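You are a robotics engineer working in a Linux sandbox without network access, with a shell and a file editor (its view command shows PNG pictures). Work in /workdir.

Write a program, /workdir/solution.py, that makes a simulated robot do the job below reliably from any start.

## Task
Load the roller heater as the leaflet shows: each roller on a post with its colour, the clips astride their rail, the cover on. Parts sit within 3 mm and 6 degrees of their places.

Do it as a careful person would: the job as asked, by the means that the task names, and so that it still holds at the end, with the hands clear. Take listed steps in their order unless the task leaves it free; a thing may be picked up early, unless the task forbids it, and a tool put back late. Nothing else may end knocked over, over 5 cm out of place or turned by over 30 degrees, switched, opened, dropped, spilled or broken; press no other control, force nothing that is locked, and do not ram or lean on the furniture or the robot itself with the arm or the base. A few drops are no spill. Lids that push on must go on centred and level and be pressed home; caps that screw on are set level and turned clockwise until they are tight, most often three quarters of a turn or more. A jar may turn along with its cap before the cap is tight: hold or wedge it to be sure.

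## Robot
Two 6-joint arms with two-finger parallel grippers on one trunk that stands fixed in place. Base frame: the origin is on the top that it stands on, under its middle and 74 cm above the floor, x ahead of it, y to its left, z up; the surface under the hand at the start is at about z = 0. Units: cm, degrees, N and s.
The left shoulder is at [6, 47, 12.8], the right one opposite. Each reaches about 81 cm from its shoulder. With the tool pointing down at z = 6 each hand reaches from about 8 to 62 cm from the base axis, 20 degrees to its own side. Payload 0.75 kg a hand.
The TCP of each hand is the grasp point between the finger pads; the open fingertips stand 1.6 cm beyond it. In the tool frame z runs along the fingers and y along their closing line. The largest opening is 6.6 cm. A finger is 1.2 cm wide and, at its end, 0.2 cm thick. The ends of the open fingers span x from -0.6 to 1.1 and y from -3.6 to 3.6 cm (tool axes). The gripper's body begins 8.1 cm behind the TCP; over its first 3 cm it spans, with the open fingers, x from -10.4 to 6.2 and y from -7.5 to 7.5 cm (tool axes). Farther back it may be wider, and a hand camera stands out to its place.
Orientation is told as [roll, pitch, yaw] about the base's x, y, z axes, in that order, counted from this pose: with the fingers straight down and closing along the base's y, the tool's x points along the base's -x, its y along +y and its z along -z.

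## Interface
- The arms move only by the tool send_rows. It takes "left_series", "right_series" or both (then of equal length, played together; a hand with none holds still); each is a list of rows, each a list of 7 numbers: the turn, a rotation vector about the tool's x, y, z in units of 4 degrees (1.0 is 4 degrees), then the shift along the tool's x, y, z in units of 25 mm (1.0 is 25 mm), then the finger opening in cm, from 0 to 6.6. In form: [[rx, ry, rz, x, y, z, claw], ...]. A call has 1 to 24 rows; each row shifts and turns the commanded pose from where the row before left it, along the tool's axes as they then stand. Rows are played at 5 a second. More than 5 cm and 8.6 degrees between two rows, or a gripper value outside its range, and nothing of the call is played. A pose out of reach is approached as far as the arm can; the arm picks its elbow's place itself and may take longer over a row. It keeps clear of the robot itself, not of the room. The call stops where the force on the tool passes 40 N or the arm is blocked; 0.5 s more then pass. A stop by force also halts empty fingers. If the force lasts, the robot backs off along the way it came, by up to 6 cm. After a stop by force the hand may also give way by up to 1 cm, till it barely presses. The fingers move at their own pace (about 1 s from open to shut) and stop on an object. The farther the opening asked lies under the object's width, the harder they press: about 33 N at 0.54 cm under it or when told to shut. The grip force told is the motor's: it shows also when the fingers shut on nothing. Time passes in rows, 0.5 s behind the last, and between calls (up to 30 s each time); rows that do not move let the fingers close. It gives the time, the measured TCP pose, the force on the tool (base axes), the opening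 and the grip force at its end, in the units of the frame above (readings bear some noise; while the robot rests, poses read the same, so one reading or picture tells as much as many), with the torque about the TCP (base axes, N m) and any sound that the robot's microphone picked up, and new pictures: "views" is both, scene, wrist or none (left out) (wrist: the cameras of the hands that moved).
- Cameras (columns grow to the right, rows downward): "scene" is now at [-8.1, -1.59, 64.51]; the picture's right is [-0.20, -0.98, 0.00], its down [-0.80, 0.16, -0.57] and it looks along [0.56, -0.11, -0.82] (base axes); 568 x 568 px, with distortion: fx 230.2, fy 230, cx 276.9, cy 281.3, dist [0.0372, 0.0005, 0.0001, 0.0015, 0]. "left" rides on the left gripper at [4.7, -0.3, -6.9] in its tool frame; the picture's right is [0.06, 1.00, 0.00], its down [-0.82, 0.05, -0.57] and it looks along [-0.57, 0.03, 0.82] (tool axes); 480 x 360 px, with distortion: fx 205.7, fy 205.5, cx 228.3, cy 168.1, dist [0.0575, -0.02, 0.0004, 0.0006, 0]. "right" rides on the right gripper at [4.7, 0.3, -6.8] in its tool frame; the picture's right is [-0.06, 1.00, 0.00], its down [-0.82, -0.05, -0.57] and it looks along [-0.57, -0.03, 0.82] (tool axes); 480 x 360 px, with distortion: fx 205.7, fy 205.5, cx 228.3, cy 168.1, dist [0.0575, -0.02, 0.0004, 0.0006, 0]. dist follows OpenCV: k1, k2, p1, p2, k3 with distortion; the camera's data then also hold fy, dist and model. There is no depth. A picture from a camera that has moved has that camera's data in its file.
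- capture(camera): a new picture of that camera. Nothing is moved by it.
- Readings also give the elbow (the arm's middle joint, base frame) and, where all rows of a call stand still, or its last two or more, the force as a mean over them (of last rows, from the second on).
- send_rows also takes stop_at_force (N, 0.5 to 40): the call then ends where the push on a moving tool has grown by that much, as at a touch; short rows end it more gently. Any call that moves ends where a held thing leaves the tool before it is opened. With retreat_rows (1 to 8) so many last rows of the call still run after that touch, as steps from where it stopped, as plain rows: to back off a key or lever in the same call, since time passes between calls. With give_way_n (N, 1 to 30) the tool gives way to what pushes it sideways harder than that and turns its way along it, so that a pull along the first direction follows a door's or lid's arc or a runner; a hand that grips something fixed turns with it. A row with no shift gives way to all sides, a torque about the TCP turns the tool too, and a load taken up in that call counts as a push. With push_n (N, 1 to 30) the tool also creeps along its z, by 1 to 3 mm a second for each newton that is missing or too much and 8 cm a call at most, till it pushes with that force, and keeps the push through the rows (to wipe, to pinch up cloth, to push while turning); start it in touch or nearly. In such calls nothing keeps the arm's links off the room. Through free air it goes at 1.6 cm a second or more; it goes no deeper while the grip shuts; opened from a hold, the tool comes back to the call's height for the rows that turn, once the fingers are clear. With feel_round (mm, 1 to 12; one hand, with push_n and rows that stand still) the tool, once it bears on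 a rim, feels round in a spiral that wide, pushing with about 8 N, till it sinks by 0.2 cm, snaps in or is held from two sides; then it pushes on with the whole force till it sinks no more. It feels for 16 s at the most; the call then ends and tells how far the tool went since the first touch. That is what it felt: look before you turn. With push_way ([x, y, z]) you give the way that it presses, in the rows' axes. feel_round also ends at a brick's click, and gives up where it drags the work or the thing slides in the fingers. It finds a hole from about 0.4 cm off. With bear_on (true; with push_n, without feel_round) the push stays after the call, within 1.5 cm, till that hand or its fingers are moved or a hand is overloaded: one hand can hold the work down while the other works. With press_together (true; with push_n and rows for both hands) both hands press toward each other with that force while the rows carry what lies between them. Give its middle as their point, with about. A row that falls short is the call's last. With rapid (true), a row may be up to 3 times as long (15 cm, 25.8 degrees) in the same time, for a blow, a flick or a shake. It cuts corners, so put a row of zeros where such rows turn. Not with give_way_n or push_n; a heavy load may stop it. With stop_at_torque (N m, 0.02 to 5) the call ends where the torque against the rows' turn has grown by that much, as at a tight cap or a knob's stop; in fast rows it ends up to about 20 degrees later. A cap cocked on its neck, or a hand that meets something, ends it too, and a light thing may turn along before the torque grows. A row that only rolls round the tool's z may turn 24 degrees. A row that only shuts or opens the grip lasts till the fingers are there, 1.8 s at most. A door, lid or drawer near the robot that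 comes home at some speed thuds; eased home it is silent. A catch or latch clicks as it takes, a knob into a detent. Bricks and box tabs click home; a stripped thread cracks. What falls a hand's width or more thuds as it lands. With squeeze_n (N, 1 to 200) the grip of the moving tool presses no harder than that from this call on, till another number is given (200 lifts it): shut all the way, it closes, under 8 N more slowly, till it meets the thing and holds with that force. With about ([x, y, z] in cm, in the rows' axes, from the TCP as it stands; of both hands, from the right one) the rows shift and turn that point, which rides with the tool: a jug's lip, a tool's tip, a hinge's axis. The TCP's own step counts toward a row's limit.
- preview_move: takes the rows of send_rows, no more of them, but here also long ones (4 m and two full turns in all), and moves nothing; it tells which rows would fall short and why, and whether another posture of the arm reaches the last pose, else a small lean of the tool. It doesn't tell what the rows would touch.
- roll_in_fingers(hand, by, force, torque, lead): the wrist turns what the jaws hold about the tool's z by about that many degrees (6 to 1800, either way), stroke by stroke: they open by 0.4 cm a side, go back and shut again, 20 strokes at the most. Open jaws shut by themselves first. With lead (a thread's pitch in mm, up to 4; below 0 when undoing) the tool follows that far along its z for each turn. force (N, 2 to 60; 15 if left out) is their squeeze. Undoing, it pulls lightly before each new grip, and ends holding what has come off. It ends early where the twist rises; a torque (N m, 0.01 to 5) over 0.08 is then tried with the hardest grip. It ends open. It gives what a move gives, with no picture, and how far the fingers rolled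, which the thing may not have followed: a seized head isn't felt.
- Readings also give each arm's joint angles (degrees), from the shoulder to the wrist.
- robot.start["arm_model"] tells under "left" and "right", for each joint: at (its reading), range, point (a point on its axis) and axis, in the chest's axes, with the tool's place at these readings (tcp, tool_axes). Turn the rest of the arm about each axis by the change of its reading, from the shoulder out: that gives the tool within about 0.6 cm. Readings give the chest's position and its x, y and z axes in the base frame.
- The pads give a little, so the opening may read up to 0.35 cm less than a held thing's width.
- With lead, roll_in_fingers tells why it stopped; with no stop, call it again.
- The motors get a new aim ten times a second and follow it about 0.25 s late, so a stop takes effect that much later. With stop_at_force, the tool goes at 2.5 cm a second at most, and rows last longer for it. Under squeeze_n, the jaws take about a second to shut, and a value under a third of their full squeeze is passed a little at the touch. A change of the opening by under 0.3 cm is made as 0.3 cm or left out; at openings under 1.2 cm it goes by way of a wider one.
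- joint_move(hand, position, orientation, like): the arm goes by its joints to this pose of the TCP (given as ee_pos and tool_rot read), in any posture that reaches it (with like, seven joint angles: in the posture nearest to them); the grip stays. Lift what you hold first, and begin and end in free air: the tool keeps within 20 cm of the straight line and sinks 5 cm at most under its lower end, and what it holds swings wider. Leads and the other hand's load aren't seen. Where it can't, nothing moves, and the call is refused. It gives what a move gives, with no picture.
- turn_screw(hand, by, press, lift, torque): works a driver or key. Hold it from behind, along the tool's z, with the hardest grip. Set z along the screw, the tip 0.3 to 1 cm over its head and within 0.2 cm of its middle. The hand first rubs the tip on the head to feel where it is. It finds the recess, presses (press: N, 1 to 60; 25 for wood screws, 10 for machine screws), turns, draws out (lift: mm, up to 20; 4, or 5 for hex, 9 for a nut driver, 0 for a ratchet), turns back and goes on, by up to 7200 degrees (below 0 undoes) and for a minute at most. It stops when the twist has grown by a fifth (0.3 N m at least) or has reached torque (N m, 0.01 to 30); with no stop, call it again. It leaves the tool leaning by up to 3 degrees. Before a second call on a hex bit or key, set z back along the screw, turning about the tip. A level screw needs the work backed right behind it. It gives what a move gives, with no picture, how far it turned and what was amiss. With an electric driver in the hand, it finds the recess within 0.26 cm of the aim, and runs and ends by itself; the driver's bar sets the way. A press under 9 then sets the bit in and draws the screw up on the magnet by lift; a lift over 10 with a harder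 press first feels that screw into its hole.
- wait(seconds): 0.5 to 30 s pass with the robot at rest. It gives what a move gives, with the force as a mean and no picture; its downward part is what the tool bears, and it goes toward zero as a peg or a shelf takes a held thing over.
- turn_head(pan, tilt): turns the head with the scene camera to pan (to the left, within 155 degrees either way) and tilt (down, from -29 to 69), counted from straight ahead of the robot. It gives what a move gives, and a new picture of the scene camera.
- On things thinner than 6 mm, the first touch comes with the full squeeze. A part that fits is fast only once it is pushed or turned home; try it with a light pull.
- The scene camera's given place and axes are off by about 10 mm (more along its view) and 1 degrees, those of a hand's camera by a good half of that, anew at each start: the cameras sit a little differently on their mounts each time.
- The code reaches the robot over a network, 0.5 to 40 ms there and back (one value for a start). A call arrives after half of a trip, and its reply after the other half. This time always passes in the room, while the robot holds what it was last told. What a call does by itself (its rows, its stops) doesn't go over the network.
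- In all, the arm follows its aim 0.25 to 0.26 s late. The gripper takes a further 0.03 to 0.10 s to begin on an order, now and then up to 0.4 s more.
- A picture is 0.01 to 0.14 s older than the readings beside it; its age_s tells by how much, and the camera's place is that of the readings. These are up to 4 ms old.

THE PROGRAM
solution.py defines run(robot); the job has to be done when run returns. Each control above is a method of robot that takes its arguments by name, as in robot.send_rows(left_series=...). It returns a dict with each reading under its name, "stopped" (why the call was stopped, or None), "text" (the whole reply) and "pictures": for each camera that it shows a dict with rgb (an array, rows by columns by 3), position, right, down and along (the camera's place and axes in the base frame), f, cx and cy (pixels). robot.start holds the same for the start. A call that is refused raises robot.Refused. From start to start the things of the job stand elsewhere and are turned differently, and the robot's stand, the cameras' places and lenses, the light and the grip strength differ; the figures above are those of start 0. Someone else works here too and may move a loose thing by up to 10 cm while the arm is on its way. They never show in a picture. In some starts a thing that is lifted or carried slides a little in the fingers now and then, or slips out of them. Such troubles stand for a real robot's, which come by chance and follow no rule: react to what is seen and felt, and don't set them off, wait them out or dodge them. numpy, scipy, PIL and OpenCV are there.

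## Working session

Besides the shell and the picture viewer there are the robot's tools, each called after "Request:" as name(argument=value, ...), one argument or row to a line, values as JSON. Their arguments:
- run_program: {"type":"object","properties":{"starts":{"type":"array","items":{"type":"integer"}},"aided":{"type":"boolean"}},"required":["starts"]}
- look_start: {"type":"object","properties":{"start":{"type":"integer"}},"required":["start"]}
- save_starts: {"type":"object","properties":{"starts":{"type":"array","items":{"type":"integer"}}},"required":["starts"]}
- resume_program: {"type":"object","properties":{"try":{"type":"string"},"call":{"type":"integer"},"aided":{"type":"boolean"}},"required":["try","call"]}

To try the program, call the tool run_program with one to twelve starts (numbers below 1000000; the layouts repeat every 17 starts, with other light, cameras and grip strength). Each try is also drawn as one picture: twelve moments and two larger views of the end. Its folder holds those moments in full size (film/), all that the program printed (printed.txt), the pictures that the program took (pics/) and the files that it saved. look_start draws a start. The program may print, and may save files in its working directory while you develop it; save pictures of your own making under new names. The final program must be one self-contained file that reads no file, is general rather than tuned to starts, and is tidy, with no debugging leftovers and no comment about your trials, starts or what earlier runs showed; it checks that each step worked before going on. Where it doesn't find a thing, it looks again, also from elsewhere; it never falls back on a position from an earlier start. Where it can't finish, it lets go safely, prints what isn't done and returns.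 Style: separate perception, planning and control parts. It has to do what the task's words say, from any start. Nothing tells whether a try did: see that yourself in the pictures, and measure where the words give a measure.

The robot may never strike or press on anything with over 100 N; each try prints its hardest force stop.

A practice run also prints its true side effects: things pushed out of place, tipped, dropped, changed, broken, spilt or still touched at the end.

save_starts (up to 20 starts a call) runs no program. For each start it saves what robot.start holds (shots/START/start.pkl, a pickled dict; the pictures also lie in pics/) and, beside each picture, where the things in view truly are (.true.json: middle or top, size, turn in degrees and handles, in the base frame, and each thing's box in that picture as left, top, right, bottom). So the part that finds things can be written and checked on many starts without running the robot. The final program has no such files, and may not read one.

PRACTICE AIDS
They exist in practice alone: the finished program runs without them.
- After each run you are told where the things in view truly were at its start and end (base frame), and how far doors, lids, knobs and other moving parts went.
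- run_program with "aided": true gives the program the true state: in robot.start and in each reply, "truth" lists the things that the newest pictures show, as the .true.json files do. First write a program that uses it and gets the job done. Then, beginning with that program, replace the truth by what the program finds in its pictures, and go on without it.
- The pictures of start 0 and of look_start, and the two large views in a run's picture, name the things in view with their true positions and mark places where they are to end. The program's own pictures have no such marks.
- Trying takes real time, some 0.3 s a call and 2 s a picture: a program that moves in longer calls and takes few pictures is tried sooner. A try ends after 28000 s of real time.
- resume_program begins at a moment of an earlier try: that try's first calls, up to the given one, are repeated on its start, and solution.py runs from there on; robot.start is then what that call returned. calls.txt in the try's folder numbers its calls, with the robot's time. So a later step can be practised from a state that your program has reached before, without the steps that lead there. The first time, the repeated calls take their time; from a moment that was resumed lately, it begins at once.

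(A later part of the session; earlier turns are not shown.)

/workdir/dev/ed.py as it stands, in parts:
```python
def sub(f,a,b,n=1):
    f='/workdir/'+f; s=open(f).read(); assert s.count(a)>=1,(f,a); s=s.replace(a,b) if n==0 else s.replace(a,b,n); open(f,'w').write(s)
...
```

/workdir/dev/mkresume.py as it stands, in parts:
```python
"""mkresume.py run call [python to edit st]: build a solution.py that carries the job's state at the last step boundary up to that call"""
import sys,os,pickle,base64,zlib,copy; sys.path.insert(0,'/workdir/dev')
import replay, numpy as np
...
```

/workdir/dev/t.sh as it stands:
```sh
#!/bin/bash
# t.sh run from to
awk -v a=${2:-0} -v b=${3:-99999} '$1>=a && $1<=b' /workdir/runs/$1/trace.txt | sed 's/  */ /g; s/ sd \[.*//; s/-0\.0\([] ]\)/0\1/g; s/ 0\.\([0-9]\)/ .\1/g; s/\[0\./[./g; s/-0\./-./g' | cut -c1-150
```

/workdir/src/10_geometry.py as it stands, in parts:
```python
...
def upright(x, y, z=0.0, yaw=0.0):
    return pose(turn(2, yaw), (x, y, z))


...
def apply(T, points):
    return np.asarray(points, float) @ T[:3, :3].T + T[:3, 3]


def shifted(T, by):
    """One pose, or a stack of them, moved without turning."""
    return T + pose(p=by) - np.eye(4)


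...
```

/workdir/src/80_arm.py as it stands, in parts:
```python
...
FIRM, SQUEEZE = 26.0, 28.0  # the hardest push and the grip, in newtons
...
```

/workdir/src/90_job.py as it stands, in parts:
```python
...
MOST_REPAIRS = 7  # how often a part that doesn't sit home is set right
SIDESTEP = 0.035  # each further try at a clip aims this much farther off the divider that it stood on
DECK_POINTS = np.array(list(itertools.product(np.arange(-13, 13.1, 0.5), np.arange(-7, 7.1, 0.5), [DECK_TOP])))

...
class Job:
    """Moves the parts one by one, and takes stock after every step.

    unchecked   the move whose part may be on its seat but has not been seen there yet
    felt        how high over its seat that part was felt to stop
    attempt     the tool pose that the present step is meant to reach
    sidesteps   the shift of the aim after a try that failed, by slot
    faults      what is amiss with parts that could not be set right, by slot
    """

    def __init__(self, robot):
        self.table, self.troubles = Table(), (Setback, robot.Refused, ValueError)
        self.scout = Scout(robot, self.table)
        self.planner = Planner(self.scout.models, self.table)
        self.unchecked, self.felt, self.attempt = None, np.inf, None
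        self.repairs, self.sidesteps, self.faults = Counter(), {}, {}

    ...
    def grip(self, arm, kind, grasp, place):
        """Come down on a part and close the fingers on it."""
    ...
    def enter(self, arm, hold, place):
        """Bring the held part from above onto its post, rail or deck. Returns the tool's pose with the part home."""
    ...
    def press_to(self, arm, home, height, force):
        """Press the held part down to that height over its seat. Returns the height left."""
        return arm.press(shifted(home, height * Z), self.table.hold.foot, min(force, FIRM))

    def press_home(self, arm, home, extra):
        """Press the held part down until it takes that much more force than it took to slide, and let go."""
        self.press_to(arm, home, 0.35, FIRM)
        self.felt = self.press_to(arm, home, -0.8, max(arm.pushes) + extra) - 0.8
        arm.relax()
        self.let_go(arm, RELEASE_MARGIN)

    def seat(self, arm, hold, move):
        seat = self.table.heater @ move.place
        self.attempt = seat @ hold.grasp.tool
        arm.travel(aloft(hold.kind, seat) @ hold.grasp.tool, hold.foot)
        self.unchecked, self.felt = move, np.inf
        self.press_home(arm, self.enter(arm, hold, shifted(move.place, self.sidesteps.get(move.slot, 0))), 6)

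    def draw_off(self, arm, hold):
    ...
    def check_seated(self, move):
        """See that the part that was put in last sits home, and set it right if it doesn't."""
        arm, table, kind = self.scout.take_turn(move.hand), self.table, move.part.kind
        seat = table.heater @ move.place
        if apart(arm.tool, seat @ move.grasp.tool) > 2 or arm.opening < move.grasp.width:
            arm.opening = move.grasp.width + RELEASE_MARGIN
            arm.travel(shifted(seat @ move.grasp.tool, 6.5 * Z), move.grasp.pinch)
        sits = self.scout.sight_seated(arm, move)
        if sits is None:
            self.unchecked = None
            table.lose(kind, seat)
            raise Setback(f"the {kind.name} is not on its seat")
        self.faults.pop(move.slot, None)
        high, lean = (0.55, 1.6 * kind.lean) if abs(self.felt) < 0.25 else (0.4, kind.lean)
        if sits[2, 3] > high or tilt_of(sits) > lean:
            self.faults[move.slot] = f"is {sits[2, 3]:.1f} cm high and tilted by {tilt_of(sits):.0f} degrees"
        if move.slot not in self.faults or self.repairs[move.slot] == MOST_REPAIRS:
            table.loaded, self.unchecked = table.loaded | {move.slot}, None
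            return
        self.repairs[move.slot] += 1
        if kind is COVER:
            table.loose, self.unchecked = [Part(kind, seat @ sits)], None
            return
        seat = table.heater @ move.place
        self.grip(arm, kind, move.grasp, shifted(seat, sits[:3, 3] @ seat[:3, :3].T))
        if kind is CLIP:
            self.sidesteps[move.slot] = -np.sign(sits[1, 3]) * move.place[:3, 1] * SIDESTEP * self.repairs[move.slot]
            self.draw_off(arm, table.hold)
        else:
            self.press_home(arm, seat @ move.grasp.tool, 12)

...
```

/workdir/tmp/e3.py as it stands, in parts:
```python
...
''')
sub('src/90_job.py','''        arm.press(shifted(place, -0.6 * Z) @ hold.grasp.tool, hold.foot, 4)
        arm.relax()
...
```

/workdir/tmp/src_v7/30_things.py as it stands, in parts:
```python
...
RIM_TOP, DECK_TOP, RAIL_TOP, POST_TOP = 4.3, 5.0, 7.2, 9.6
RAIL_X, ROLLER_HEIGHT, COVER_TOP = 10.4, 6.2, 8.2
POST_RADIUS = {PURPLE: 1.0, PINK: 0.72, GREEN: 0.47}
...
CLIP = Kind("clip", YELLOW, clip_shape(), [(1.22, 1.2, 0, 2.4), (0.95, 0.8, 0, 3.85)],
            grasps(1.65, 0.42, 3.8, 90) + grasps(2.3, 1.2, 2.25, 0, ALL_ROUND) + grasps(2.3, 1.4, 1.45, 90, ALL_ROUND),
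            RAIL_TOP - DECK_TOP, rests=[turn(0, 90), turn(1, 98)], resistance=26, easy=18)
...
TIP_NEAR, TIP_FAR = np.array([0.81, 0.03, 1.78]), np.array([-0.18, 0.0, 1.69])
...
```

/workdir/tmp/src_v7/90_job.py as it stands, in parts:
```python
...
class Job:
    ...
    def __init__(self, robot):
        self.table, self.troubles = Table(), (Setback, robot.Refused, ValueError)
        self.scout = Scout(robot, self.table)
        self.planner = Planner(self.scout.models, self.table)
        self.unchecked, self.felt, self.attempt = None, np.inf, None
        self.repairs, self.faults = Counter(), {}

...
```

View /workdir/tmp/a.png

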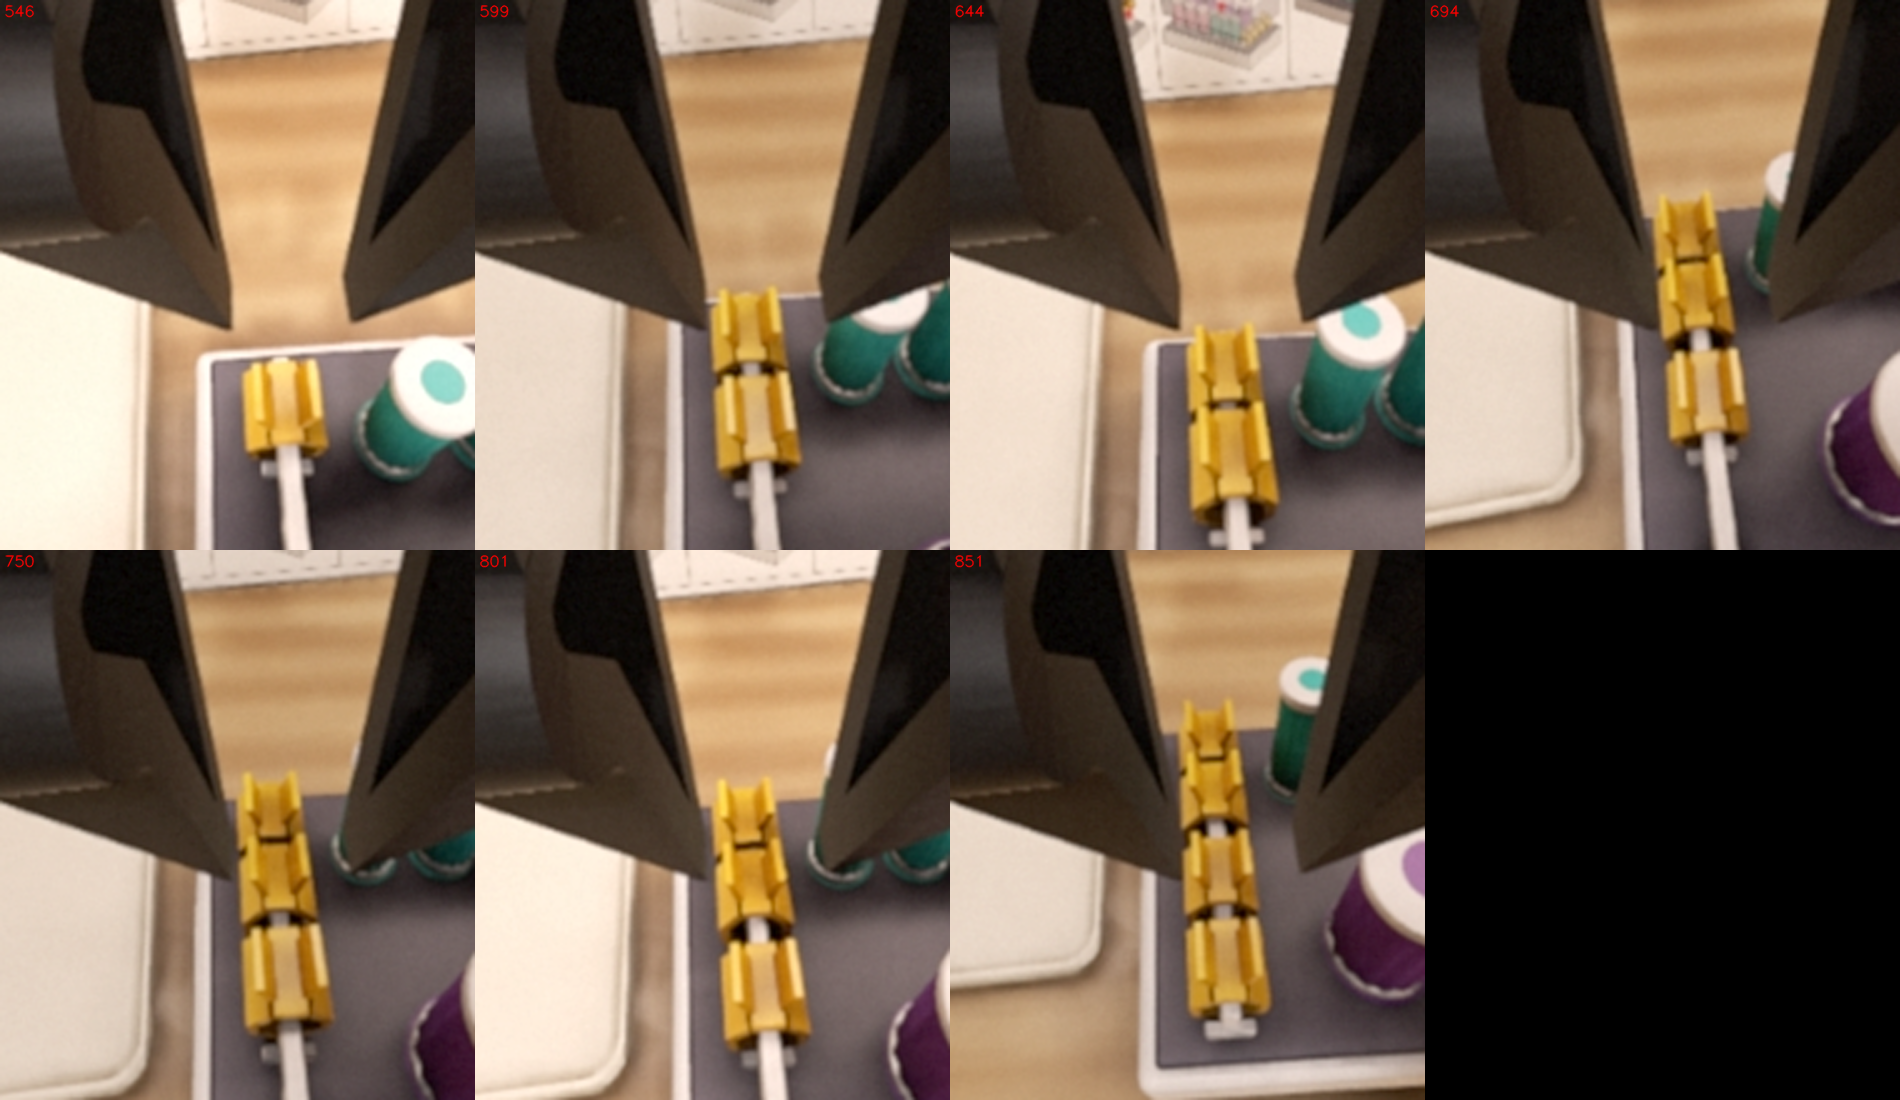

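```bash
cd /workdir && cat > tmp/e.py <<'E'
import sys; sys.path.insert(0,'/workdir/dev')
from ed import *
f='src/90_job.py'
sub(f,"SIDESTEP = 0.035  # each further try at a clip aims this much farther off the divider that it stood on\n",
"SIDESTEP = 0.035  # each further try at a clip aims this much farther along the rail, to either side in turn\n")
sub(f,"""    sidesteps   the shift of the aim after a try that failed, by slot
""","")
sub(f,"self.repairs, self.sidesteps, self.faults = Counter(), {}, {}","self.repairs, self.faults = Counter(), {}")
sub(f,"""        self.press_home(arm, self.enter(arm, hold, shifted(move.place, self.sidesteps.get(move.slot, 0))), 6)
""","""        tries = self.repairs[move.slot] if hold.kind is CLIP else 0
        home = self.enter(arm, hold, move.place @ upright(0, SIDESTEP * tries * (-1) ** tries))
        self.press_home(arm, hold, home, 6)
""")
sub(f,"""            self.sidesteps[move.slot] = -np.sign(sits[1, 3]) * move.place[:3, 1] * SIDESTEP * self.repairs[move.slot]
""","")
sub(f,'''    def press_home(self, arm, home, extra):
        """Press the held part down until it takes that much more force than it took to slide, and let go."""
        self.press_to(arm, home, 0.35, FIRM)
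''','''    def press_home(self, arm, hold, home, extra):
        """Press the held part down until it takes that much more force than it took to slide, and let go."""
        if hold.kind is CLIP:  # it slides in the fingers until their tips bear on its shoulders
            home = shifted(home, (CLIP_SHOULDER - apply(hold.grasp.tool, [TIP_NEAR, TIP_FAR])[:, 2].min()) * Z)
        self.press_to(arm, home, 0.12, FIRM)
''')
sub(f,"self.press_home(arm, seat @ move.grasp.tool, 12)","self.press_home(arm, table.hold, seat @ move.grasp.tool, 12)")
sub(f,"high, lean = (0.55, 1.6 * kind.lean) if abs(self.felt) < 0.25 else (0.4, kind.lean)","high, lean = (0.65, 3 * kind.lean) if abs(self.felt) < 0.22 else (0.25, kind.lean)")
sub(f,"""        seat = table.heater @ move.place
        self.grip(arm, kind, move.grasp, shifted(seat, sits[:3, 3] @ seat[:3, :3].T))
""","""        seat, (x, y, z) = table.heater @ move.place, apply(sits, kind.shape.middle) - kind.shape.middle
        self.grip(arm, kind, move.grasp, seat @ upright(x, y, min(z, max(self.felt, 0))))
""")
sub('src/30_things.py',"RAIL_X, ROLLER_HEIGHT, COVER_TOP = 10.4, 6.2, 8.2","RAIL_X, ROLLER_HEIGHT, CLIP_SHOULDER, COVER_TOP = 10.4, 6.2, 2.24, 8.2")
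E
python3 tmp/e.py && cat src/50_find.py | sed -n '/def find_held/,$p' && python3 dev/mkresume.py 033_start78 583
```

```text
def find_held(view, kind, tool, grasp, others):
    """A part between the fingers, which may have slid or swivelled there."""
    def fit_at(T):
        return fit_part(view, kind, T, 0.25, 2.5, 2.5, (8, 6, 4, 3, 2.5), others)

    fit = fit_at(tool @ inverse(grasp.tool))
    if fit and fit.score > 0.55 and fit.share > 0.6 and not (kind.round and grasp.makeshift):
        return fit
    slides = grid(1.5, 0.25)[:, :2] @ tool[:3, [0, 2]].T
    swivelled = [tool @ turned_about(inverse(grasp.tool), turn(1, angle), grasp.pinch) for angle in range(-48, 49, 6)]
    return best_of([fit, *(fit_at(T) for _, T in best_shifts(view, kind.shape, swivelled, slides, [kind.stuff], 6))])


def handle_spots(view, foot):
    return spots(view, MAROON, foot + COVER_TOP + 1.3, 0.7, (2.2, 3.0), 5.6, 0.5, 3)


def find_standing(view, kind):
    """The poses of all parts of a kind that stand on the table or on a tray, and how doubtful each is."""
    if kind.round:
        size, radius, swing = kind.blocks[0, 2], 0.4, 0
        places = spots(view, kind.stuff, FOOT + ROLLER_HEIGHT, 0.42 * size, (0.62 * size, 0.92 * size), least=0.2)
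    elif kind is CLIP:
        places, radius, swing = spots(view, YELLOW, FOOT + 2.2, 1.1, least=0.5), 1.0, 48
    else:
        places, radius, swing = handle_spots(view, FOOT), 1.5, 12
    found = []
    for x, y, yaw in places:
        fit = find_part(view, kind, upright(x, y, FOOT, yaw), radius, swing)
        if fit and fit.score > 0.55 and fit.share > 0.5 and -1.6 < fit.pose[2, 3] - FOOT < 1.0:
            middle = apply(fit.pose, kind.shape.middle)
            x, y, _ = view.unproject(view.project(middle), FOOT + kind.shape.middle[2])
            found.append((upright(x, y, FOOT, yaw_of(fit.pose)), np.trace(fit.covariance[3:, 3:])))
    return found


def find_stains(view, kind, floor):
    """Points at which a part may lie, any way up, on a floor of that height."""
    height = floor + kind.shows_at
    places = handle_spots(view, floor) if kind is COVER else spots(view, kind.stuff, height, 0.7, least=0.55)
    return [np.array([x, y, height]) for x, y, _ in places]


def top_evidence(view, kind, place):
    """How plainly a roller shows a tinted disc, not a dark bore, within the white rim where this pose has its top."""
    evidence, ring = 0.0, kind.blocks[0, 2] * np.array([turn(2, angle)[:, 0] for angle in range(0, 360, 20)])
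    for height, out in ((0, -1), (ROLLER_HEIGHT, 1)):
        pixels = view.project(apply(place, np.array([0.2 * ring, 0.75 * ring]) + height * Z))
        middle, rim = np.log(np.median(view.sample(view.rgb, pixels), 1) + 5)
        tinted = ramp((middle - rim) @ TINTS[kind.stuff], 0.08, 0.15)
        hollow = (1 - tinted) * ramp((rim - middle).mean(), 0.5, 0.9)
        facing = out * place[:3, 2] @ unit(view.eye - apply(place, height * Z))
        evidence += out * (tinted - hollow) * ramp(facing, 0.12, 0.4) * (1 - view.hidden(pixels).mean())
    return evidence


def right_way_up(views, kind, place, needed):
    """The pose, turned end over end if it is a roller's and the views give that much evidence for it."""
    if kind.round and sum(top_evidence(view, kind, place) for view in views) < -needed:
        return place @ pose(turn(0, 180), ROLLER_HEIGHT * Z)
    return place


def triangulate(views, stuff, near):
    """The middle of the patch of that stuff that the views share round a point."""
    points = near + grid(4.0, 0.25) + np.arange(max(0.8 - near[2], -6), 8, 0.25)[:, None, None] * Z
    votes = np.zeros(points.shape[:2])
    for view in views:
        patches = np.where(view.blind > 0, 0.3, view.map_of(stuff)).astype(np.float32)
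        votes = votes + view.sample(cv2.GaussianBlur(patches, (0, 0), 4), view.project(points))
    return points[votes >= 0.9 * votes.max()].mean(0) if votes.max() > 0.45 * len(views) else None


def attitudes(kind):
    """Rotations that cover all ways that a part may lie."""
    count = np.arange(160 if kind.round else 110)
    tilts = np.degrees(np.arccos(1 - 2 * count / count[-1]))
    return [turn(2, 137.5 * k) @ turn(1, tilt) @ turn(2, spin) for k, tilt in zip(count, tilts)
            for spin in range(0, 180, 180 if kind.round else 20) if kind.rests or tilt < 50]


def fit_jointly(views, kind, guess, others):
    """Fit a part to several views at once. Returns how well it agrees with them, and its pose."""
    carry = adjoint(pose(p=kind.shape.middle))
    loose = carry @ part_doubt(kind, 0.4, 6, 6) @ carry.T
    for reach in (8, 8, 6, 5, 4, 3):
        fits = [Fit(view, kind.shape, guess, loose, [reach], others) for view in views]
        weights = [np.linalg.inv(fit.covariance + spread(0.3, 0.08)) for fit in fits]
        pull = sum(weight @ to_twist(inverse(guess) @ fit.pose) for weight, fit in zip(weights, fits))
        guess = guess @ from_twist(np.linalg.solve(sum(weights), pull))
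    fits = [scored_fit(view, kind, guess, spread(0.3, 0.05), [3], others) for view in views]
    return np.average([merit(fit) for fit in fits], weights=[fit.expected + 1 for fit in fits]) / 2, guess


def find_fallen(views, kind, near, others):
    """The pose of a part that lies any way round a point, from several views, or None."""
    middle = triangulate(views, kind.stuff, near)
    if middle is None:
        return None
    guesses, shifts = [pose(R, middle - R @ kind.shape.middle) for R in attitudes(kind)], grid(0.6, 0.3)
    guesses.sort(key=lambda T: -sum(match(view, kind.shape, T, shifts, [kind.stuff]).max() for view in views))
    for _ in range(2):
        agreement, place = max((fit_jointly(views, kind, T, others) for T in guesses[:16]), key=lambda entry: entry[0])
        guesses = [turned_about(place, place[:3, :3] @ R @ place[:3, :3].T, apply(place, kind.shape.middle))
                   for R in (turn(0, 0), turn(0, 180), turn(2, 90))]
    sunk = max(-kind.span(place)[0], 0)
    return shifted(right_way_up(views, kind, place, 0), sunk * Z) if agreement > 0.6 and sunk < 1.5 else None


def looks_like_wood(view, points):
    pixels = view.project(points)
    hue, saturation, value = np.moveaxis(cv2.cvtColor(view.sample(view.rgb, pixels), cv2.COLOR_RGB2HSV), -1, 0)
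    return (hue > 15) & (hue < 50) & (saturation > 0.27) & (value > 60) & ~view.hidden(pixels)


2195 solution.py
resume at call 583 loaded [0, 1, 2, 3, 4, 5, 6, 7, 8, 9, 10, 11, 13]
```

Request:
resume_program(
  try="033_start78",
  call=583,
)

```text
start 78: the program ran to its end; ended at 945 s after 201 calls; force stops 0; side effects: none; picture: runs/037_start78/film.png
truly, at the start (base frame, cm): roller heater middle [30.2, 1.6, 4.8], turned -8.0 degrees; large roller middle [43.3, 37.4, 3.7], turned -42.0 degrees; large roller middle [33.6, 22.6, 3.7], turned -46.0 degrees; large roller middle [32.8, 29.0, 3.7], turned -90.0 degrees; large roller middle [26.3, 36.5, 3.7], turned -90.0 degrees; medium roller middle [45.1, 25.7, 3.7], turned -139.0 degrees; medium roller middle [35.8, 37.0, 3.7], turned -90.0 degrees; medium roller middle [23.3, 20.9, 3.7], turned -53.0 degrees; small roller middle [50.4, 43.4, 3.1], turned 75.0 degrees; small roller middle [44.9, 31.9, 3.7], turned 80.0 degrees; small roller middle [28.2, 25.9, 3.7], turned -108.0 degrees; roller clip middle [32.4, -23.0, 2.5], turned 100.0 degrees; roller clip middle [41.5, -13.7, 1.9], turned 147.0 degrees; roller clip middle [26.8, -35.5, 2.5], turned -90.0 degrees; roller clip middle [18.4, -43.4, 1.9], turned -9.0 degrees; clear roller cover middle [43.4, -32.5, 5.7], turned -90.0 degrees
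truly, at the end (base frame, cm): roller heater middle [30.3, 1.4, 4.8], turned -9.0 degrees; large roller middle [35.5, 4.1, 8.1], turned 23.0 degrees; large roller middle [30.7, 4.9, 8.1], turned -92.0 degrees; large roller middle [25.7, 5.7, 8.1], turned -123.0 degrees; large roller middle [20.8, 6.4, 8.1], turned -159.0 degrees; medium roller middle [23.0, -1.3, 8.1], turned -88.0 degrees; medium roller middle [19.2, -0.7, 8.1], turned 176.0 degrees; medium roller middle [26.8, -1.8, 8.1], turned -65.0 degrees; small roller middle [30.2, -2.4, 8.1], turned 66.0 degrees; small roller middle [36.3, -3.3, 8.1], turned 56.0 degrees; small roller middle [33.2, -2.9, 8.1], turned -97.0 degrees; roller clip middle [41.3, 4.3, 6.9], turned 172.0 degrees; roller clip middle [39.9, -4.5, 6.9], turned 172.0 degrees; roller clip middle [40.4, -1.6, 6.9], turned 173.0 degrees; roller clip middle [40.8, 1.3, 6.9], turned 172.0 degrees; clear roller cover middle [30.2, 1.5, 9.4], turned 171.0 degrees
calls 201 | 77 SETBACK the clip is not on its seat | 89 SETBACK a clip is not where it was | 101 SETBACK a clip has moved | 105 SETBACK a clip is not where it was | 131 SETBACK the clip has shifted in the hand
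```

```bash
cd /workdir; dev/t.sh 037_start78 43 180 | grep -v ' go ' | cut -c1-190
```

```text
 43 fingers .0 -> 1.62
 44 PLAN ('left', 'clip', 'held', 'grasp', 0, 'pitch 16', 'slot', 12, '[10.4 1.5 5.0]', 'tilt 0', 'cost 2.6')
 44 SEAT
 46 held clip 41/52 s0.54 at [41.02 1.92 13.23] yaw 172.3 tilt .2 d [.4 .1 .2][-.01 .02 .08]
 46 fit heater 112/115 s0.00 at [30.51 1.78 -.00] yaw -8.0 tilt .1 d [0 .1 -.1][-.04 .05 -.00]
 46 AIM foot in seat [.02 -.10 8.26] sidestep [.00 .00 .00]
 51 held clip 43/47 s0.60 at [41.05 1.81 8.56] yaw 172.2 tilt 2.4 d [.5 .5 .3][-.01 -.01 .02]
 51 fit heater 29/29 s0.00 at [30.50 1.77 -.01] yaw -8.1 tilt .0 d [0 .0 -.1][-.01 -.01 -.01]
 51 AIM foot in seat [-.03 -.02 3.58] sidestep [.00 .00 .00]
 60 pressed to 26 N, left .12 miss [-.02 .04] push 4 max 4
 68 pressed to 26 N, left .09 miss [-.03 -.04] push 9 max 9
 73 pressed to 15 N, left .74 miss [-.02 -.03] push 16 max 16
 75 fingers 2.3200000000000003 -> 2.32
 76 CHECK_SEATED
 77 fit heater 88/88 s0.00 at [30.47 1.77 -.01] yaw -8.2 tilt .1 d [-.1 .1 -.1][-.03 -.01 -.01]
 77 fit clip NONE
 77 fit heater 93/112 s0.00 at [30.47 1.76 -.01] yaw -8.2 tilt .1 d [-.1 .1 -.1][-.03 -.01 -.01]
 77 SITS 12 False
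 77 SETBACK the clip is not on its seat
 77 PRINT the clip is not on its seat
 77 RECOVER
 78 SURVEY
 78 EXAMINE
 86 fallen clip 4 near [41.0 1.8 8.3] ('[41.02 2.06 6.87]', 'z', '[.06 -.24 .97]', 'x', '[-1.00 .04 .07]')
 86 PLAN ('right', 'clip', '[41.0 2.1 6.9]', 'grasp', 2, 'pitch 16', 'slot', 12, '[10.4 1.5 5.0]', 'tilt 0', 'cost 5.9')
 86 PARK
 87 PICK
 89 find clip NONE
 89 SETBACK a clip is not where it was
 89 PRINT a clip is not where it was
 89 RECOVER
 90 SURVEY
 90 EXAMINE
 90 PARK
 99 fallen clip 4 near [41.0 2.1 8.3] ('[40.99 2.05 6.97]', 'z', '[.02 -.21 .98]', 'x', '[1.00 -.06 -.03]')
 99 PLAN ('left', 'clip', '[41.0 2.0 7.0]', 'grasp', 3, 'pitch 24', 'slot', 12, '[10.4 1.5 5.0]', 'tilt 0', 'cost 5.4')
 99 PICK
 101 find clip 34/64 s0.41 at [41.01 4.22 5.36] yaw 89.7 tilt 13.0 d [2.6 3.1 93.7][-.06 1.78 -.10]
 101 SETBACK a clip has moved
 101 PRINT a clip has moved
 101 RECOVER
 102 PLAN ('right', 'clip', '[41.2 3.8 7.2]', 'grasp', 3, 'pitch 24', 'slot', 12, '[10.4 1.5 5.0]', 'tilt 0', 'cost 10.5')
 102 PARK
 103 PICK
 105 find clip NONE
 105 SETBACK a clip is not where it was
 105 PRINT a clip is not where it was
 105 RECOVER
 106 SURVEY
 106 EXAMINE
 106 PARK
 115 fallen clip 4 near [41.2 3.8 8.3] ('[41.01 1.84 6.99]', 'z', '[-.01 -.03 1.00]', 'x', '[.99 -.15 .01]')
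 115 PLAN ('right', 'clip', '[41.0 1.8 7.0]', 'grasp', 3, 'pitch 24', 'slot', 12, '[10.4 1.5 5.0]', 'tilt 0', 'cost 9.4')
 115 PARK
 116 PICK
 118 find clip 32/34 s0.59 at [41.05 1.69 5.32] yaw -8.6 tilt .0 d [.0 .0 -.1][.07 -.14 .26]
 123 find clip 33/42 s0.53 at [40.97 .86 5.30] yaw -8.6 tilt .0 d [.0 0 .1][.04 -.84 -.02]
 128 fingers .0 -> 1.65
 129 PLAN ('right', 'clip', 'held', 'grasp', 0, 'pitch 24', 'slot', 12, '[10.4 1.5 5.0]', 'tilt 0', 'cost 5.7')
 129 SEAT
 131 held clip 75/86 s0.80 at [41.27 2.64 14.05] yaw -9.7 tilt 1.7 d [.9 -.5 -1.3][.04 .97 .08]
 131 SETBACK the clip has shifted in the hand
 131 PRINT the clip has shifted in the hand
 131 RECOVER
 132 fingers .0 -> 1.67
 133 PLAN ('right', 'clip', 'held', 'grasp', 0, 'pitch 23', 'slot', 12, '[10.4 1.5 5.0]', 'tilt 0', 'cost 8.7')
 133 SEAT
 135 held clip 66/77 s0.73 at [41.12 1.70 13.72] yaw -8.7 tilt 1.1 d [.6 -.2 -.3][.01 -.01 .03]
 135 fit heater 67/72 s0.00 at [30.65 1.66 .03] yaw -8.2 tilt .2 d [.0 -.2 .0][.19 -.08 .03]
 135 AIM foot in seat [-.02 .03 8.66] sidestep [.00 .00 .00]
 141 held clip 58/69 s0.87 at [41.16 1.63 8.16] yaw -8.3 tilt 3.1 d [1.7 -.1 0][.01 -.02 .05]
 141 fit heater 26/26 s0.00 at [30.63 1.63 .04] yaw -8.5 tilt .0 d [.0 0 -.3][-.01 -.02 .04]
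 141 AIM foot in seat [.02 .05 3.11] sidestep [.00 .00 .00]
 155 pressed to 26 N, left -.16 miss [.01 .15] push 9 max 10
 159 pressed to 26 N, left -.02 miss [.00 .12] push 9 max 10
 165 pressed to 16 N, left .89 miss [-.03 .14] push 18 max 18
 167 fingers 2.37 -> 2.37
 168 CHECK_SEATED
 169 fit heater 50/50 s0.00 at [30.63 1.66 .09] yaw -8.4 tilt .1 d [.1 0 .0][-.01 .03 .09]
 169 fit clip 48/53 s0.44 at [41.14 1.53 5.38] yaw -8.1 tilt 1.0 d [.9 -.2 .3][.02 -.09 .28]
 169 SITS 12 [.9 -.2 .3][.02 -.09 .28]
 169 PLAN ('right', 'cover', '[44.0 -31.9 9.6]', 'grasp', 3, 'pitch 24', 'slot', 14, '[.0 .0 4.3]', 'tilt 0', 'cost 2.8')
 169 PICK
 171 find cover 164/227 s0.65 at [43.82 -32.22 .75] yaw 90.0 tilt .3 d [0 .3 .3][-.32 .18 .25]
 176 find cover 133/194 s0.67 at [43.78 -32.23 .76] yaw 90.1 tilt .2 d [.0 .2 .1][-.06 .04 .01]
```

```bash
cd /workdir && sed -n '1,/def find_held/p' src/50_find.py; cat src/45_search.py
```

```text
FOOT = 0.5  # about the height at which a loose part stands, on a tray or on the table


def spots(view, stuff, height, radius, ring=None, length=0.0, least=0.3, count=12):
    """Where at that height a disc or a bar of the stuff shows, with none of it in a ring round it."""
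    step = 0.2
    x, y = np.meshgrid(np.arange(0, 66, step), np.arange(-70, 70, step))
    pixels = view.project(np.stack([x, y, np.full_like(x, height)], -1))
    value = view.sample(view.map_of(stuff), pixels) * ~view.hidden(pixels)
    offsets = np.stack(np.meshgrid(*2 * [np.arange(-30, 31) * step]), -1)
    yaws, scores = np.arange(0, 180, 15 if length else 180), []
    for yaw in yaws:
        along, across = np.moveaxis(np.abs(offsets @ turn(2, yaw)[:2, :2]), -1, 0)
        distance = np.hypot(np.maximum(along - length / 2, 0), across)
        kernel = (distance <= radius) / (distance <= radius).sum()
        if ring:
            band = (distance >= ring[0]) & (distance <= ring[1])
            kernel = kernel - 1.3 * band / band.sum()
        scores.append(cv2.filter2D(value, -1, kernel))
    score, found = np.max(scores, 0), []
    while len(found) < count and score.max() > least:
        cell = np.unravel_index(score.argmax(), score.shape)
        found.append((x[cell], y[cell], yaws[np.argmax([each[cell] for each in scores])]))
        score[np.hypot(x - x[cell], y - y[cell]) < 1.8 + length] = 0
    return found


def fit_heater(view, loaded, guess, doubt=spread((0.05, 0.05, 0.3), (0.1, 0.1, 0.03)), reaches=(8, 5, 4, 3)):
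    fit = Fit(view, heater_shape(loaded), guess, doubt, reaches)
    return fit if fit.good(10, 0.6) else None


def find_heater(view, loaded, near=None, radius=32.0, swing=180):
    """Search for the heater round a pose, or on the whole table."""
    shape, stuffs = heater_shape(loaded), (DARK, PURPLE, PINK, GREEN)
    starts = turned(upright(30, 0) if near is None else near, np.arange(-swing, swing, 10) + 5)
    rough = search(view, shape, starts, radius, min(2.0, radius / 5), stuffs, count=4)
    fine = [search(view, shape, turned(T, (-6, -3, 0, 3, 6)), 2.0, 0.4, stuffs)[0] for _, T in rough]
    for score, T in sorted(fine, key=lambda entry: -entry[0])[:2]:
        fit = fit_heater(view, loaded, T, spread((0.05, 0.05, 3), (1, 1, 0.03)), (12, 9, 6, 4, 3, 2.5))
        if score > 0.2 and fit and fit.support >= 70:
            return fit
    return None


def part_doubt(kind, shift, tilt, swing):
    return spread((tilt, tilt, 0.001 if kind.round else swing), shift)


def scored_fit(view, kind, guess, doubt, reaches, others):
    fit = Fit(view, kind.shape, guess, doubt, reaches, others)
    fit.score = match(view, kind.shape, fit.pose, np.zeros((1, 3)), [kind.stuff])[0]
    return fit


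def fit_part(view, kind, guess, shift=0.3, tilt=0.3, swing=3.0, reaches=(6, 4, 3, 2.5), others=()):
    """Fit a part that should be within about that shift, tilt and turn of the guess."""
    fit = scored_fit(view, kind, guess, part_doubt(kind, shift, tilt, swing), reaches, others)
    return fit if fit.good(25, 0.4) and fit.score > 0.4 else None


def merit(fit):
    return fit.score + fit.share if fit else 0.0


def best_of(fits):
    return max(filter(None, fits), key=merit, default=None)


def find_near(view, kind, guess, radius, swing, others):
    step = 4 if kind is COVER else 12
    starts = [guess] if kind.round else turned(guess, np.arange(-(swing // step), swing // step + 1) * step)
    rough = search(view, kind.shape, starts, radius, max(0.15, radius / 12), [kind.stuff], count=3)
    tilt = 0.3 if tilt_of(guess) < 1 else 3
    return best_of(fit_part(view, kind, T, tilt=tilt, swing=6, others=others) for score, T in rough if score > 0.35)


def find_part(view, kind, guess, radius, swing=0, others=()):
    """Search for a part within a radius and a turn of the guess. A clip is tried crosswise too: it looks much alike."""
    fit = find_near(view, kind, guess, radius, swing, others)
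    crosswise = kind is CLIP and find_near(view, kind, guess @ upright(0, 0, 0, 90), radius, max(swing, 24), others)
    return crosswise if merit(crosswise) > merit(fit) + 0.1 else fit


def find_seated(view, kind, seat, others):
    """A part on its seat, or some way up its post or rail."""
    play = 0.25 if kind is COVER else 0.1
    return best_of(fit_part(view, kind, shifted(seat, rise * Z), (play, play, 0.3), 0.6 * kind.lean, 2, others=others)
                   for rise in np.arange(0, kind.entry + 0.3, 0.5))


def find_held(view, kind, tool, grasp, others):
def grid(radius, step):
    """Level shifts within a disc."""
    ticks = np.arange(-(radius // step), radius // step + 1) * step
    x, y = np.meshgrid(ticks, ticks)
    inside = np.hypot(x, y) <= radius + 1e-6
    return np.c_[x[inside], y[inside], 0 * x[inside]]


def match(view, shape, T, shifts, stuffs):
    """How well the shape's patches of these stuffs agree with the view, at each shift from T."""
    eye = apply(inverse(T), view.eye)
    toward = unit(shape.middle - eye)
    across = unit(np.cross(toward, [0.6, 0.8, 0.01]))
    ticks = np.linspace(-shape.radius, shape.radius, 25)
    through = shape.middle + np.stack(np.meshgrid(ticks, ticks), -1).reshape(-1, 2) @ [across, np.cross(toward, across)]
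    depth, seen = shape.cast(eye, through)
    points = np.where((seen != NOTHING)[:, None], eye + unit(through - eye) * depth[:, None], through)
    solid = ((seen != NOTHING) & (seen != CLEAR)).reshape(25, 25).astype(np.uint8)
    if not solid.any():
        return np.zeros(len(shifts))
    near = cv2.dilate(solid, np.ones((5, 5))).ravel() > 0
    points, seen = points[near], seen[near]
    pixels = view.project(apply(T, points) + shifts[:, None])
    open_to_view = ~view.hidden(pixels)
    weight = open_to_view / np.maximum(open_to_view.sum(1, keepdims=True), 1)
    score = 0
    for stuff in stuffs:
        value, wanted = view.sample(view.map_of(stuff), pixels), (seen == stuff).astype(float)
        mean, share = (weight * value).sum(1), weight @ wanted
        variances = ((weight * value ** 2).sum(1) - mean ** 2 + 0.005) * (share - share ** 2 + 0.002)
        score = score + ((weight * value) @ wanted - mean * share) / np.sqrt(variances)
    return score / len(stuffs) * np.sqrt(ramp(open_to_view.mean(1), 0.0, 0.6))


def best_shifts(view, shape, starts, shifts, stuffs, count):
    """The best few (score, pose), trying each of the starting poses at each of the shifts."""
    best = []
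    for T in starts:
        score = match(view, shape, T, shifts, stuffs)
        best.append((score.max(), shifted(T, shifts[score.argmax()])))
    return sorted(best, key=lambda entry: -entry[0])[:count]


def search(view, shape, starts, radius, step, stuffs, count=1):
    return best_shifts(view, shape, starts, grid(radius, step), stuffs, count)


def turned(T, angles):
    """The pose turned about the vertical through its origin, by each of the angles."""
    return [pose(turn(2, angle) @ T[:3, :3], T[:3, 3]) for angle in angles]
```

```bash
cd /workdir && cat src/40_view.py
```

```text
# =============================================================================
# Perception
# =============================================================================

# Hue range and the saturation over which a colour fades in.
HUES = {PURPLE: (258, 314, 0.15, 0.4), PINK: (318, 368, 0.1, 0.3), GREEN: (135, 205, 0.15, 0.4),
        YELLOW: (28, 64, 0.42, 0.9), MAROON: (294, 366, 0.12, 0.35)}
TINTS = {PURPLE: (0.25, -0.8, 0.55), PINK: (0.65, -0.75, 0.1), GREEN: (-0.8, 0.45, 0.35)}  # away from grey


def ramp(value, low, high):
    return np.clip((value - low) / (high - low), 0, 1)


def likeness(rgb, stuff):
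    """How much each pixel of a two-dimensional array looks like that stuff."""
    if stuff == CLEAR:
        return (rgb[..., 2] - rgb[..., 1]) / 25
    if stuff not in HUES:
        return np.log(rgb.mean(-1) + 10) * (-2 if stuff == DARK else 2)
    hue, saturation, value = np.moveaxis(cv2.cvtColor(rgb, cv2.COLOR_RGB2HSV), -1, 0)
    first, last, pale, full = HUES[stuff]
    inside = (last - first) / 2 - np.abs(wrap(hue - (first + last) / 2))
    colourful = ramp(saturation * value, 4, 12) * ramp(saturation, 0.08, 0.2)
    if stuff == YELLOW:  # wood is as yellow only where it is paler
        saturation = saturation + 0.016 * (hue - 32)
    like = ramp(inside, -3, 5) * ramp(saturation, pale, full) * colourful
    return like - np.log(rgb[..., 1] / 150 + 0.1) if stuff == MAROON else like


class View:
    """An undistorted picture, the camera's pose, and how far that pose may be off."""

    def __init__(self, picture, camera, doubt):
        height, width = picture["rgb"].shape[:2]
        self.focal = np.array([picture["f"], picture.get("fy", picture["f"])], float)
        self.centre = np.array([picture["cx"], picture["cy"]], float)
        K = np.array([[self.focal[0], 0, self.centre[0]], [0, self.focal[1], self.centre[1]], [0, 0, 1]])
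        u, v = cv2.initUndistortRectifyMap(K, np.array(picture.get("dist", [0.0] * 5), float), None, K,
                                           (width, height), cv2.CV_32FC1)
        self.rgb = cv2.remap(picture["rgb"].astype(np.float32), u, v, cv2.INTER_CUBIC,
                             borderMode=cv2.BORDER_REPLICATE).clip(0, 255)
        self.blind = ((u < 1) | (v < 1) | (u > width - 2) | (v > height - 2)).astype(np.float32)
        self.camera, self.doubt, self.maps = camera, doubt, {}

    @property
    def eye(self):
        return self.camera[:3, 3]

    def project(self, points):
        seen = apply(inverse(self.camera), points)
        return seen[..., :2] / np.maximum(seen[..., 2:], 0.05) * self.focal + self.centre

    def unproject(self, pixels, height):
        """Where the rays through these pixels meet a level plane."""
        flat = (np.asarray(pixels, float) - self.centre) / self.focal
        rays = np.concatenate([flat, np.ones_like(flat[..., :1])], -1) @ self.camera[:3, :3].T
        return self.eye + rays * (height - self.eye[2]) / np.minimum(rays[..., 2:], -1e-3)

    def sample(self, image, pixels, outside=0.0):
        pixels = np.clip(pixels, -1e4, 1e4).astype(np.float32)
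        return cv2.remap(image, pixels[..., 0], pixels[..., 1], cv2.INTER_LINEAR,
                         borderMode=cv2.BORDER_CONSTANT, borderValue=outside)

    def hidden(self, pixels):
        return self.sample(self.blind, pixels, outside=1.0) > 0.01

    def map_of(self, stuff):
        if stuff not in self.maps:
            self.maps[stuff] = likeness(cv2.GaussianBlur(self.rgb, (0, 0), 0.7), stuff)
        return self.maps[stuff]

    def mask(self, outline, margin=3, convex=False):
        """Leave out what lies within this outline of points, or within their hull."""
        pixels = np.clip(self.project(outline), -3000, 3000).round().astype(np.int32)
        pixels = cv2.convexHull(pixels) if convex else pixels
        cv2.fillPoly(self.blind, [pixels], 1.0)
        cv2.polylines(self.blind, [pixels], True, 1.0, 2 * margin)

    def without(self, stuff, things):
        """A copy that leaves out where these things, given as (shape, pose), look like that stuff."""
        alike = [other for other in HUES if HUES[other][0] < HUES[stuff][1] and HUES[stuff][0] < HUES[other][1]]
        height, width = self.blind.shape
        through = self.unproject(np.stack(np.meshgrid(np.arange(1, width, 3), np.arange(1, height, 3)), -1), 0.0)
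        shows = np.zeros(through.shape[:2], np.float32)
        for shape, place in things:
            seen = shape.cast(apply(inverse(place), self.eye), apply(inverse(place), through.reshape(-1, 3)))[1]
            shows[np.isin(seen, alike).reshape(shows.shape)] = 1
        view = copy.copy(self)
        view.blind = np.maximum(self.blind, cv2.resize(cv2.dilate(shows, np.ones((3, 3))), (width, height)))
        return view

    def unveil(self, points):
        """Stretch the contrast so that these points, seen through the milky cover, span dark to white."""
        pixels = self.project(points)[None]
        colours = self.sample(self.rgb, pixels)[~self.hidden(pixels)]
        if len(colours) > 20:
            dark, white = np.percentile(colours, (5, 92), axis=0).astype(np.float32)
            self.rgb, self.maps = (55 + 160 * (self.rgb - dark) / np.maximum(white - dark, 30)).clip(0, 255), {}


class Fit:
    """A shape matched to the edges in a view, from a guessed pose and that guess's covariance."""

    PIXEL_NOISE = 0.8

    def __init__(self, view, shape, guess, doubt, reaches=(10, 6, 4, 2.5), others=()):
        self.view, self.shape, self.pose, self.others = view, shape, guess, others
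        carry = adjoint(inverse(guess) @ view.camera)
        prior = np.linalg.inv(doubt + carry @ view.doubt @ carry.T)
        for reach in reaches:
            self.find_edges(reach)
            for _ in range(4):
                miss, slope = self.misses()
                weight = 1 / (1 + (4 * miss / reach) ** 2) / self.PIXEL_NOISE ** 2
                self.information = slope.T @ (slope * weight[:, None])
                pull = slope.T @ (weight * miss) + prior @ to_twist(inverse(guess) @ self.pose)
                self.pose = self.pose @ from_twist(-np.linalg.solve(self.information + prior, pull))
        self.covariance = np.linalg.inv(self.information + prior)
        self.support = int((np.abs(self.misses()[0]) < 1.0).sum())
        self.share = self.support / max(self.expected, 1)

    def good(self, support, share):
        return self.support >= support and self.share >= share

    def visible_edges(self):
        """The edge points that should show, with their pixels and their outward directions there."""
        view, shape = self.view, self.shape
        eye = apply(inverse(self.pose), view.eye)
        points, normals, shows = shape.outline(eye)
        pixels = view.project(apply(self.pose, points))
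        index = np.flatnonzero(shows & ~view.hidden(pixels[None])[0])
        points, normals, pixels = points[index], normals[index], pixels[index]
        distance = np.linalg.norm(points - eye, axis=1)
        step = normals * (2.0 * distance / view.focal[0])[:, None]
        inner, outer = shape.cast(eye, points - step)[1], shape.cast(eye, points + step)[1]
        keep = ((inner == shape.stuff[index]) | shape.edges_only) & shape.allowed[index, outer]
        for other, place in self.others:
            into = inverse(place) @ self.pose
            for probe in (points - step, points + step):
                depth, stuff = other.cast(apply(into, eye), apply(into, probe))
                keep &= (depth > distance) & (stuff != shape.stuff[index])
        along = unit(view.project(apply(self.pose, points + 0.01 * shape.along[index])) - pixels)
        out = along[:, ::-1] * [1, -1]
        out *= np.sign(((view.project(apply(self.pose, points + 0.01 * normals)) - pixels) * out).sum(1))[:, None]
        return index[keep], pixels[keep], out[keep]

    def find_edges(self, reach):
        """Search across each visible edge for the step where its stuff ends."""
        index, pixels, out = self.visible_edges()
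        self.expected, self.index, self.found, self.out = len(index), index, pixels, out
        if not len(index):
            return
        steps = np.arange(-reach - 2.5, reach + 2.51, 0.5)
        lines = pixels[:, None] + steps[:, None] * out[:, None]
        along = (out[:, ::-1] * [1, -1])[:, None]
        profile = sum(self.view.sample(self.view.rgb, lines + k * along) for k in (-1, 0, 1)) / 3
        profile = cv2.GaussianBlur(profile, (9, 1), 1.4)
        cue = np.zeros(profile.shape[:2], np.float32)
        stuffs = self.shape.stuff[index]
        for stuff in np.unique(stuffs):
            cue[stuffs == stuff] = likeness(profile[stuffs == stuff], stuff)
        jump = np.linalg.norm(profile[:, 2:-4] - profile[:, 4:-2], axis=2)
        drop = ramp(cue[:, :-6] - cue[:, 6:], 0.03, 0.4)
        hidden = self.view.hidden(lines)
        drop[hidden[:, :-6] | hidden[:, 6:]] = 0
        before, here, after = jump[:, :-2], jump[:, 1:-1], jump[:, 2:]
        steps = steps[4:-4]
        strength = np.where((here >= before) & (here >= after), here * drop[:, 1:-1], 0)
        best = np.arange(len(index)), (np.sqrt(strength) * np.exp(-0.5 * (steps / reach) ** 2)).argmax(1)
        offset = steps[best[1]] + 0.25 * (before - after)[best] / np.minimum((before - 2 * here + after)[best], -1e-6)
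        keep = strength[best] > np.where(stuffs == CLEAR, 1.2, 2.5)
        self.index, self.found, self.out = index[keep], (pixels + offset[:, None] * out)[keep], out[keep]

    def misses(self):
        """By how many pixels each edge is missed, and how that changes with a twist of the shape."""
        T = inverse(self.view.camera) @ self.pose
        points = self.shape.outline(inverse(T)[:3, 3])[0][self.index]
        seen = apply(T, points)
        flat, scaled = seen[:, :2] / seen[:, 2:], self.out * self.view.focal
        miss = ((flat * self.view.focal + self.view.centre - self.found) * self.out).sum(1)
        pull = np.c_[scaled, -(scaled * flat).sum(1)] / seen[:, 2:] @ T[:3, :3]
        leeway = np.hypot(1, self.shape.slack[self.index] * self.view.focal[0] / seen[:, 2])
        return miss / leeway, np.c_[np.cross(points, pull), pull] / leeway[:, None]
```

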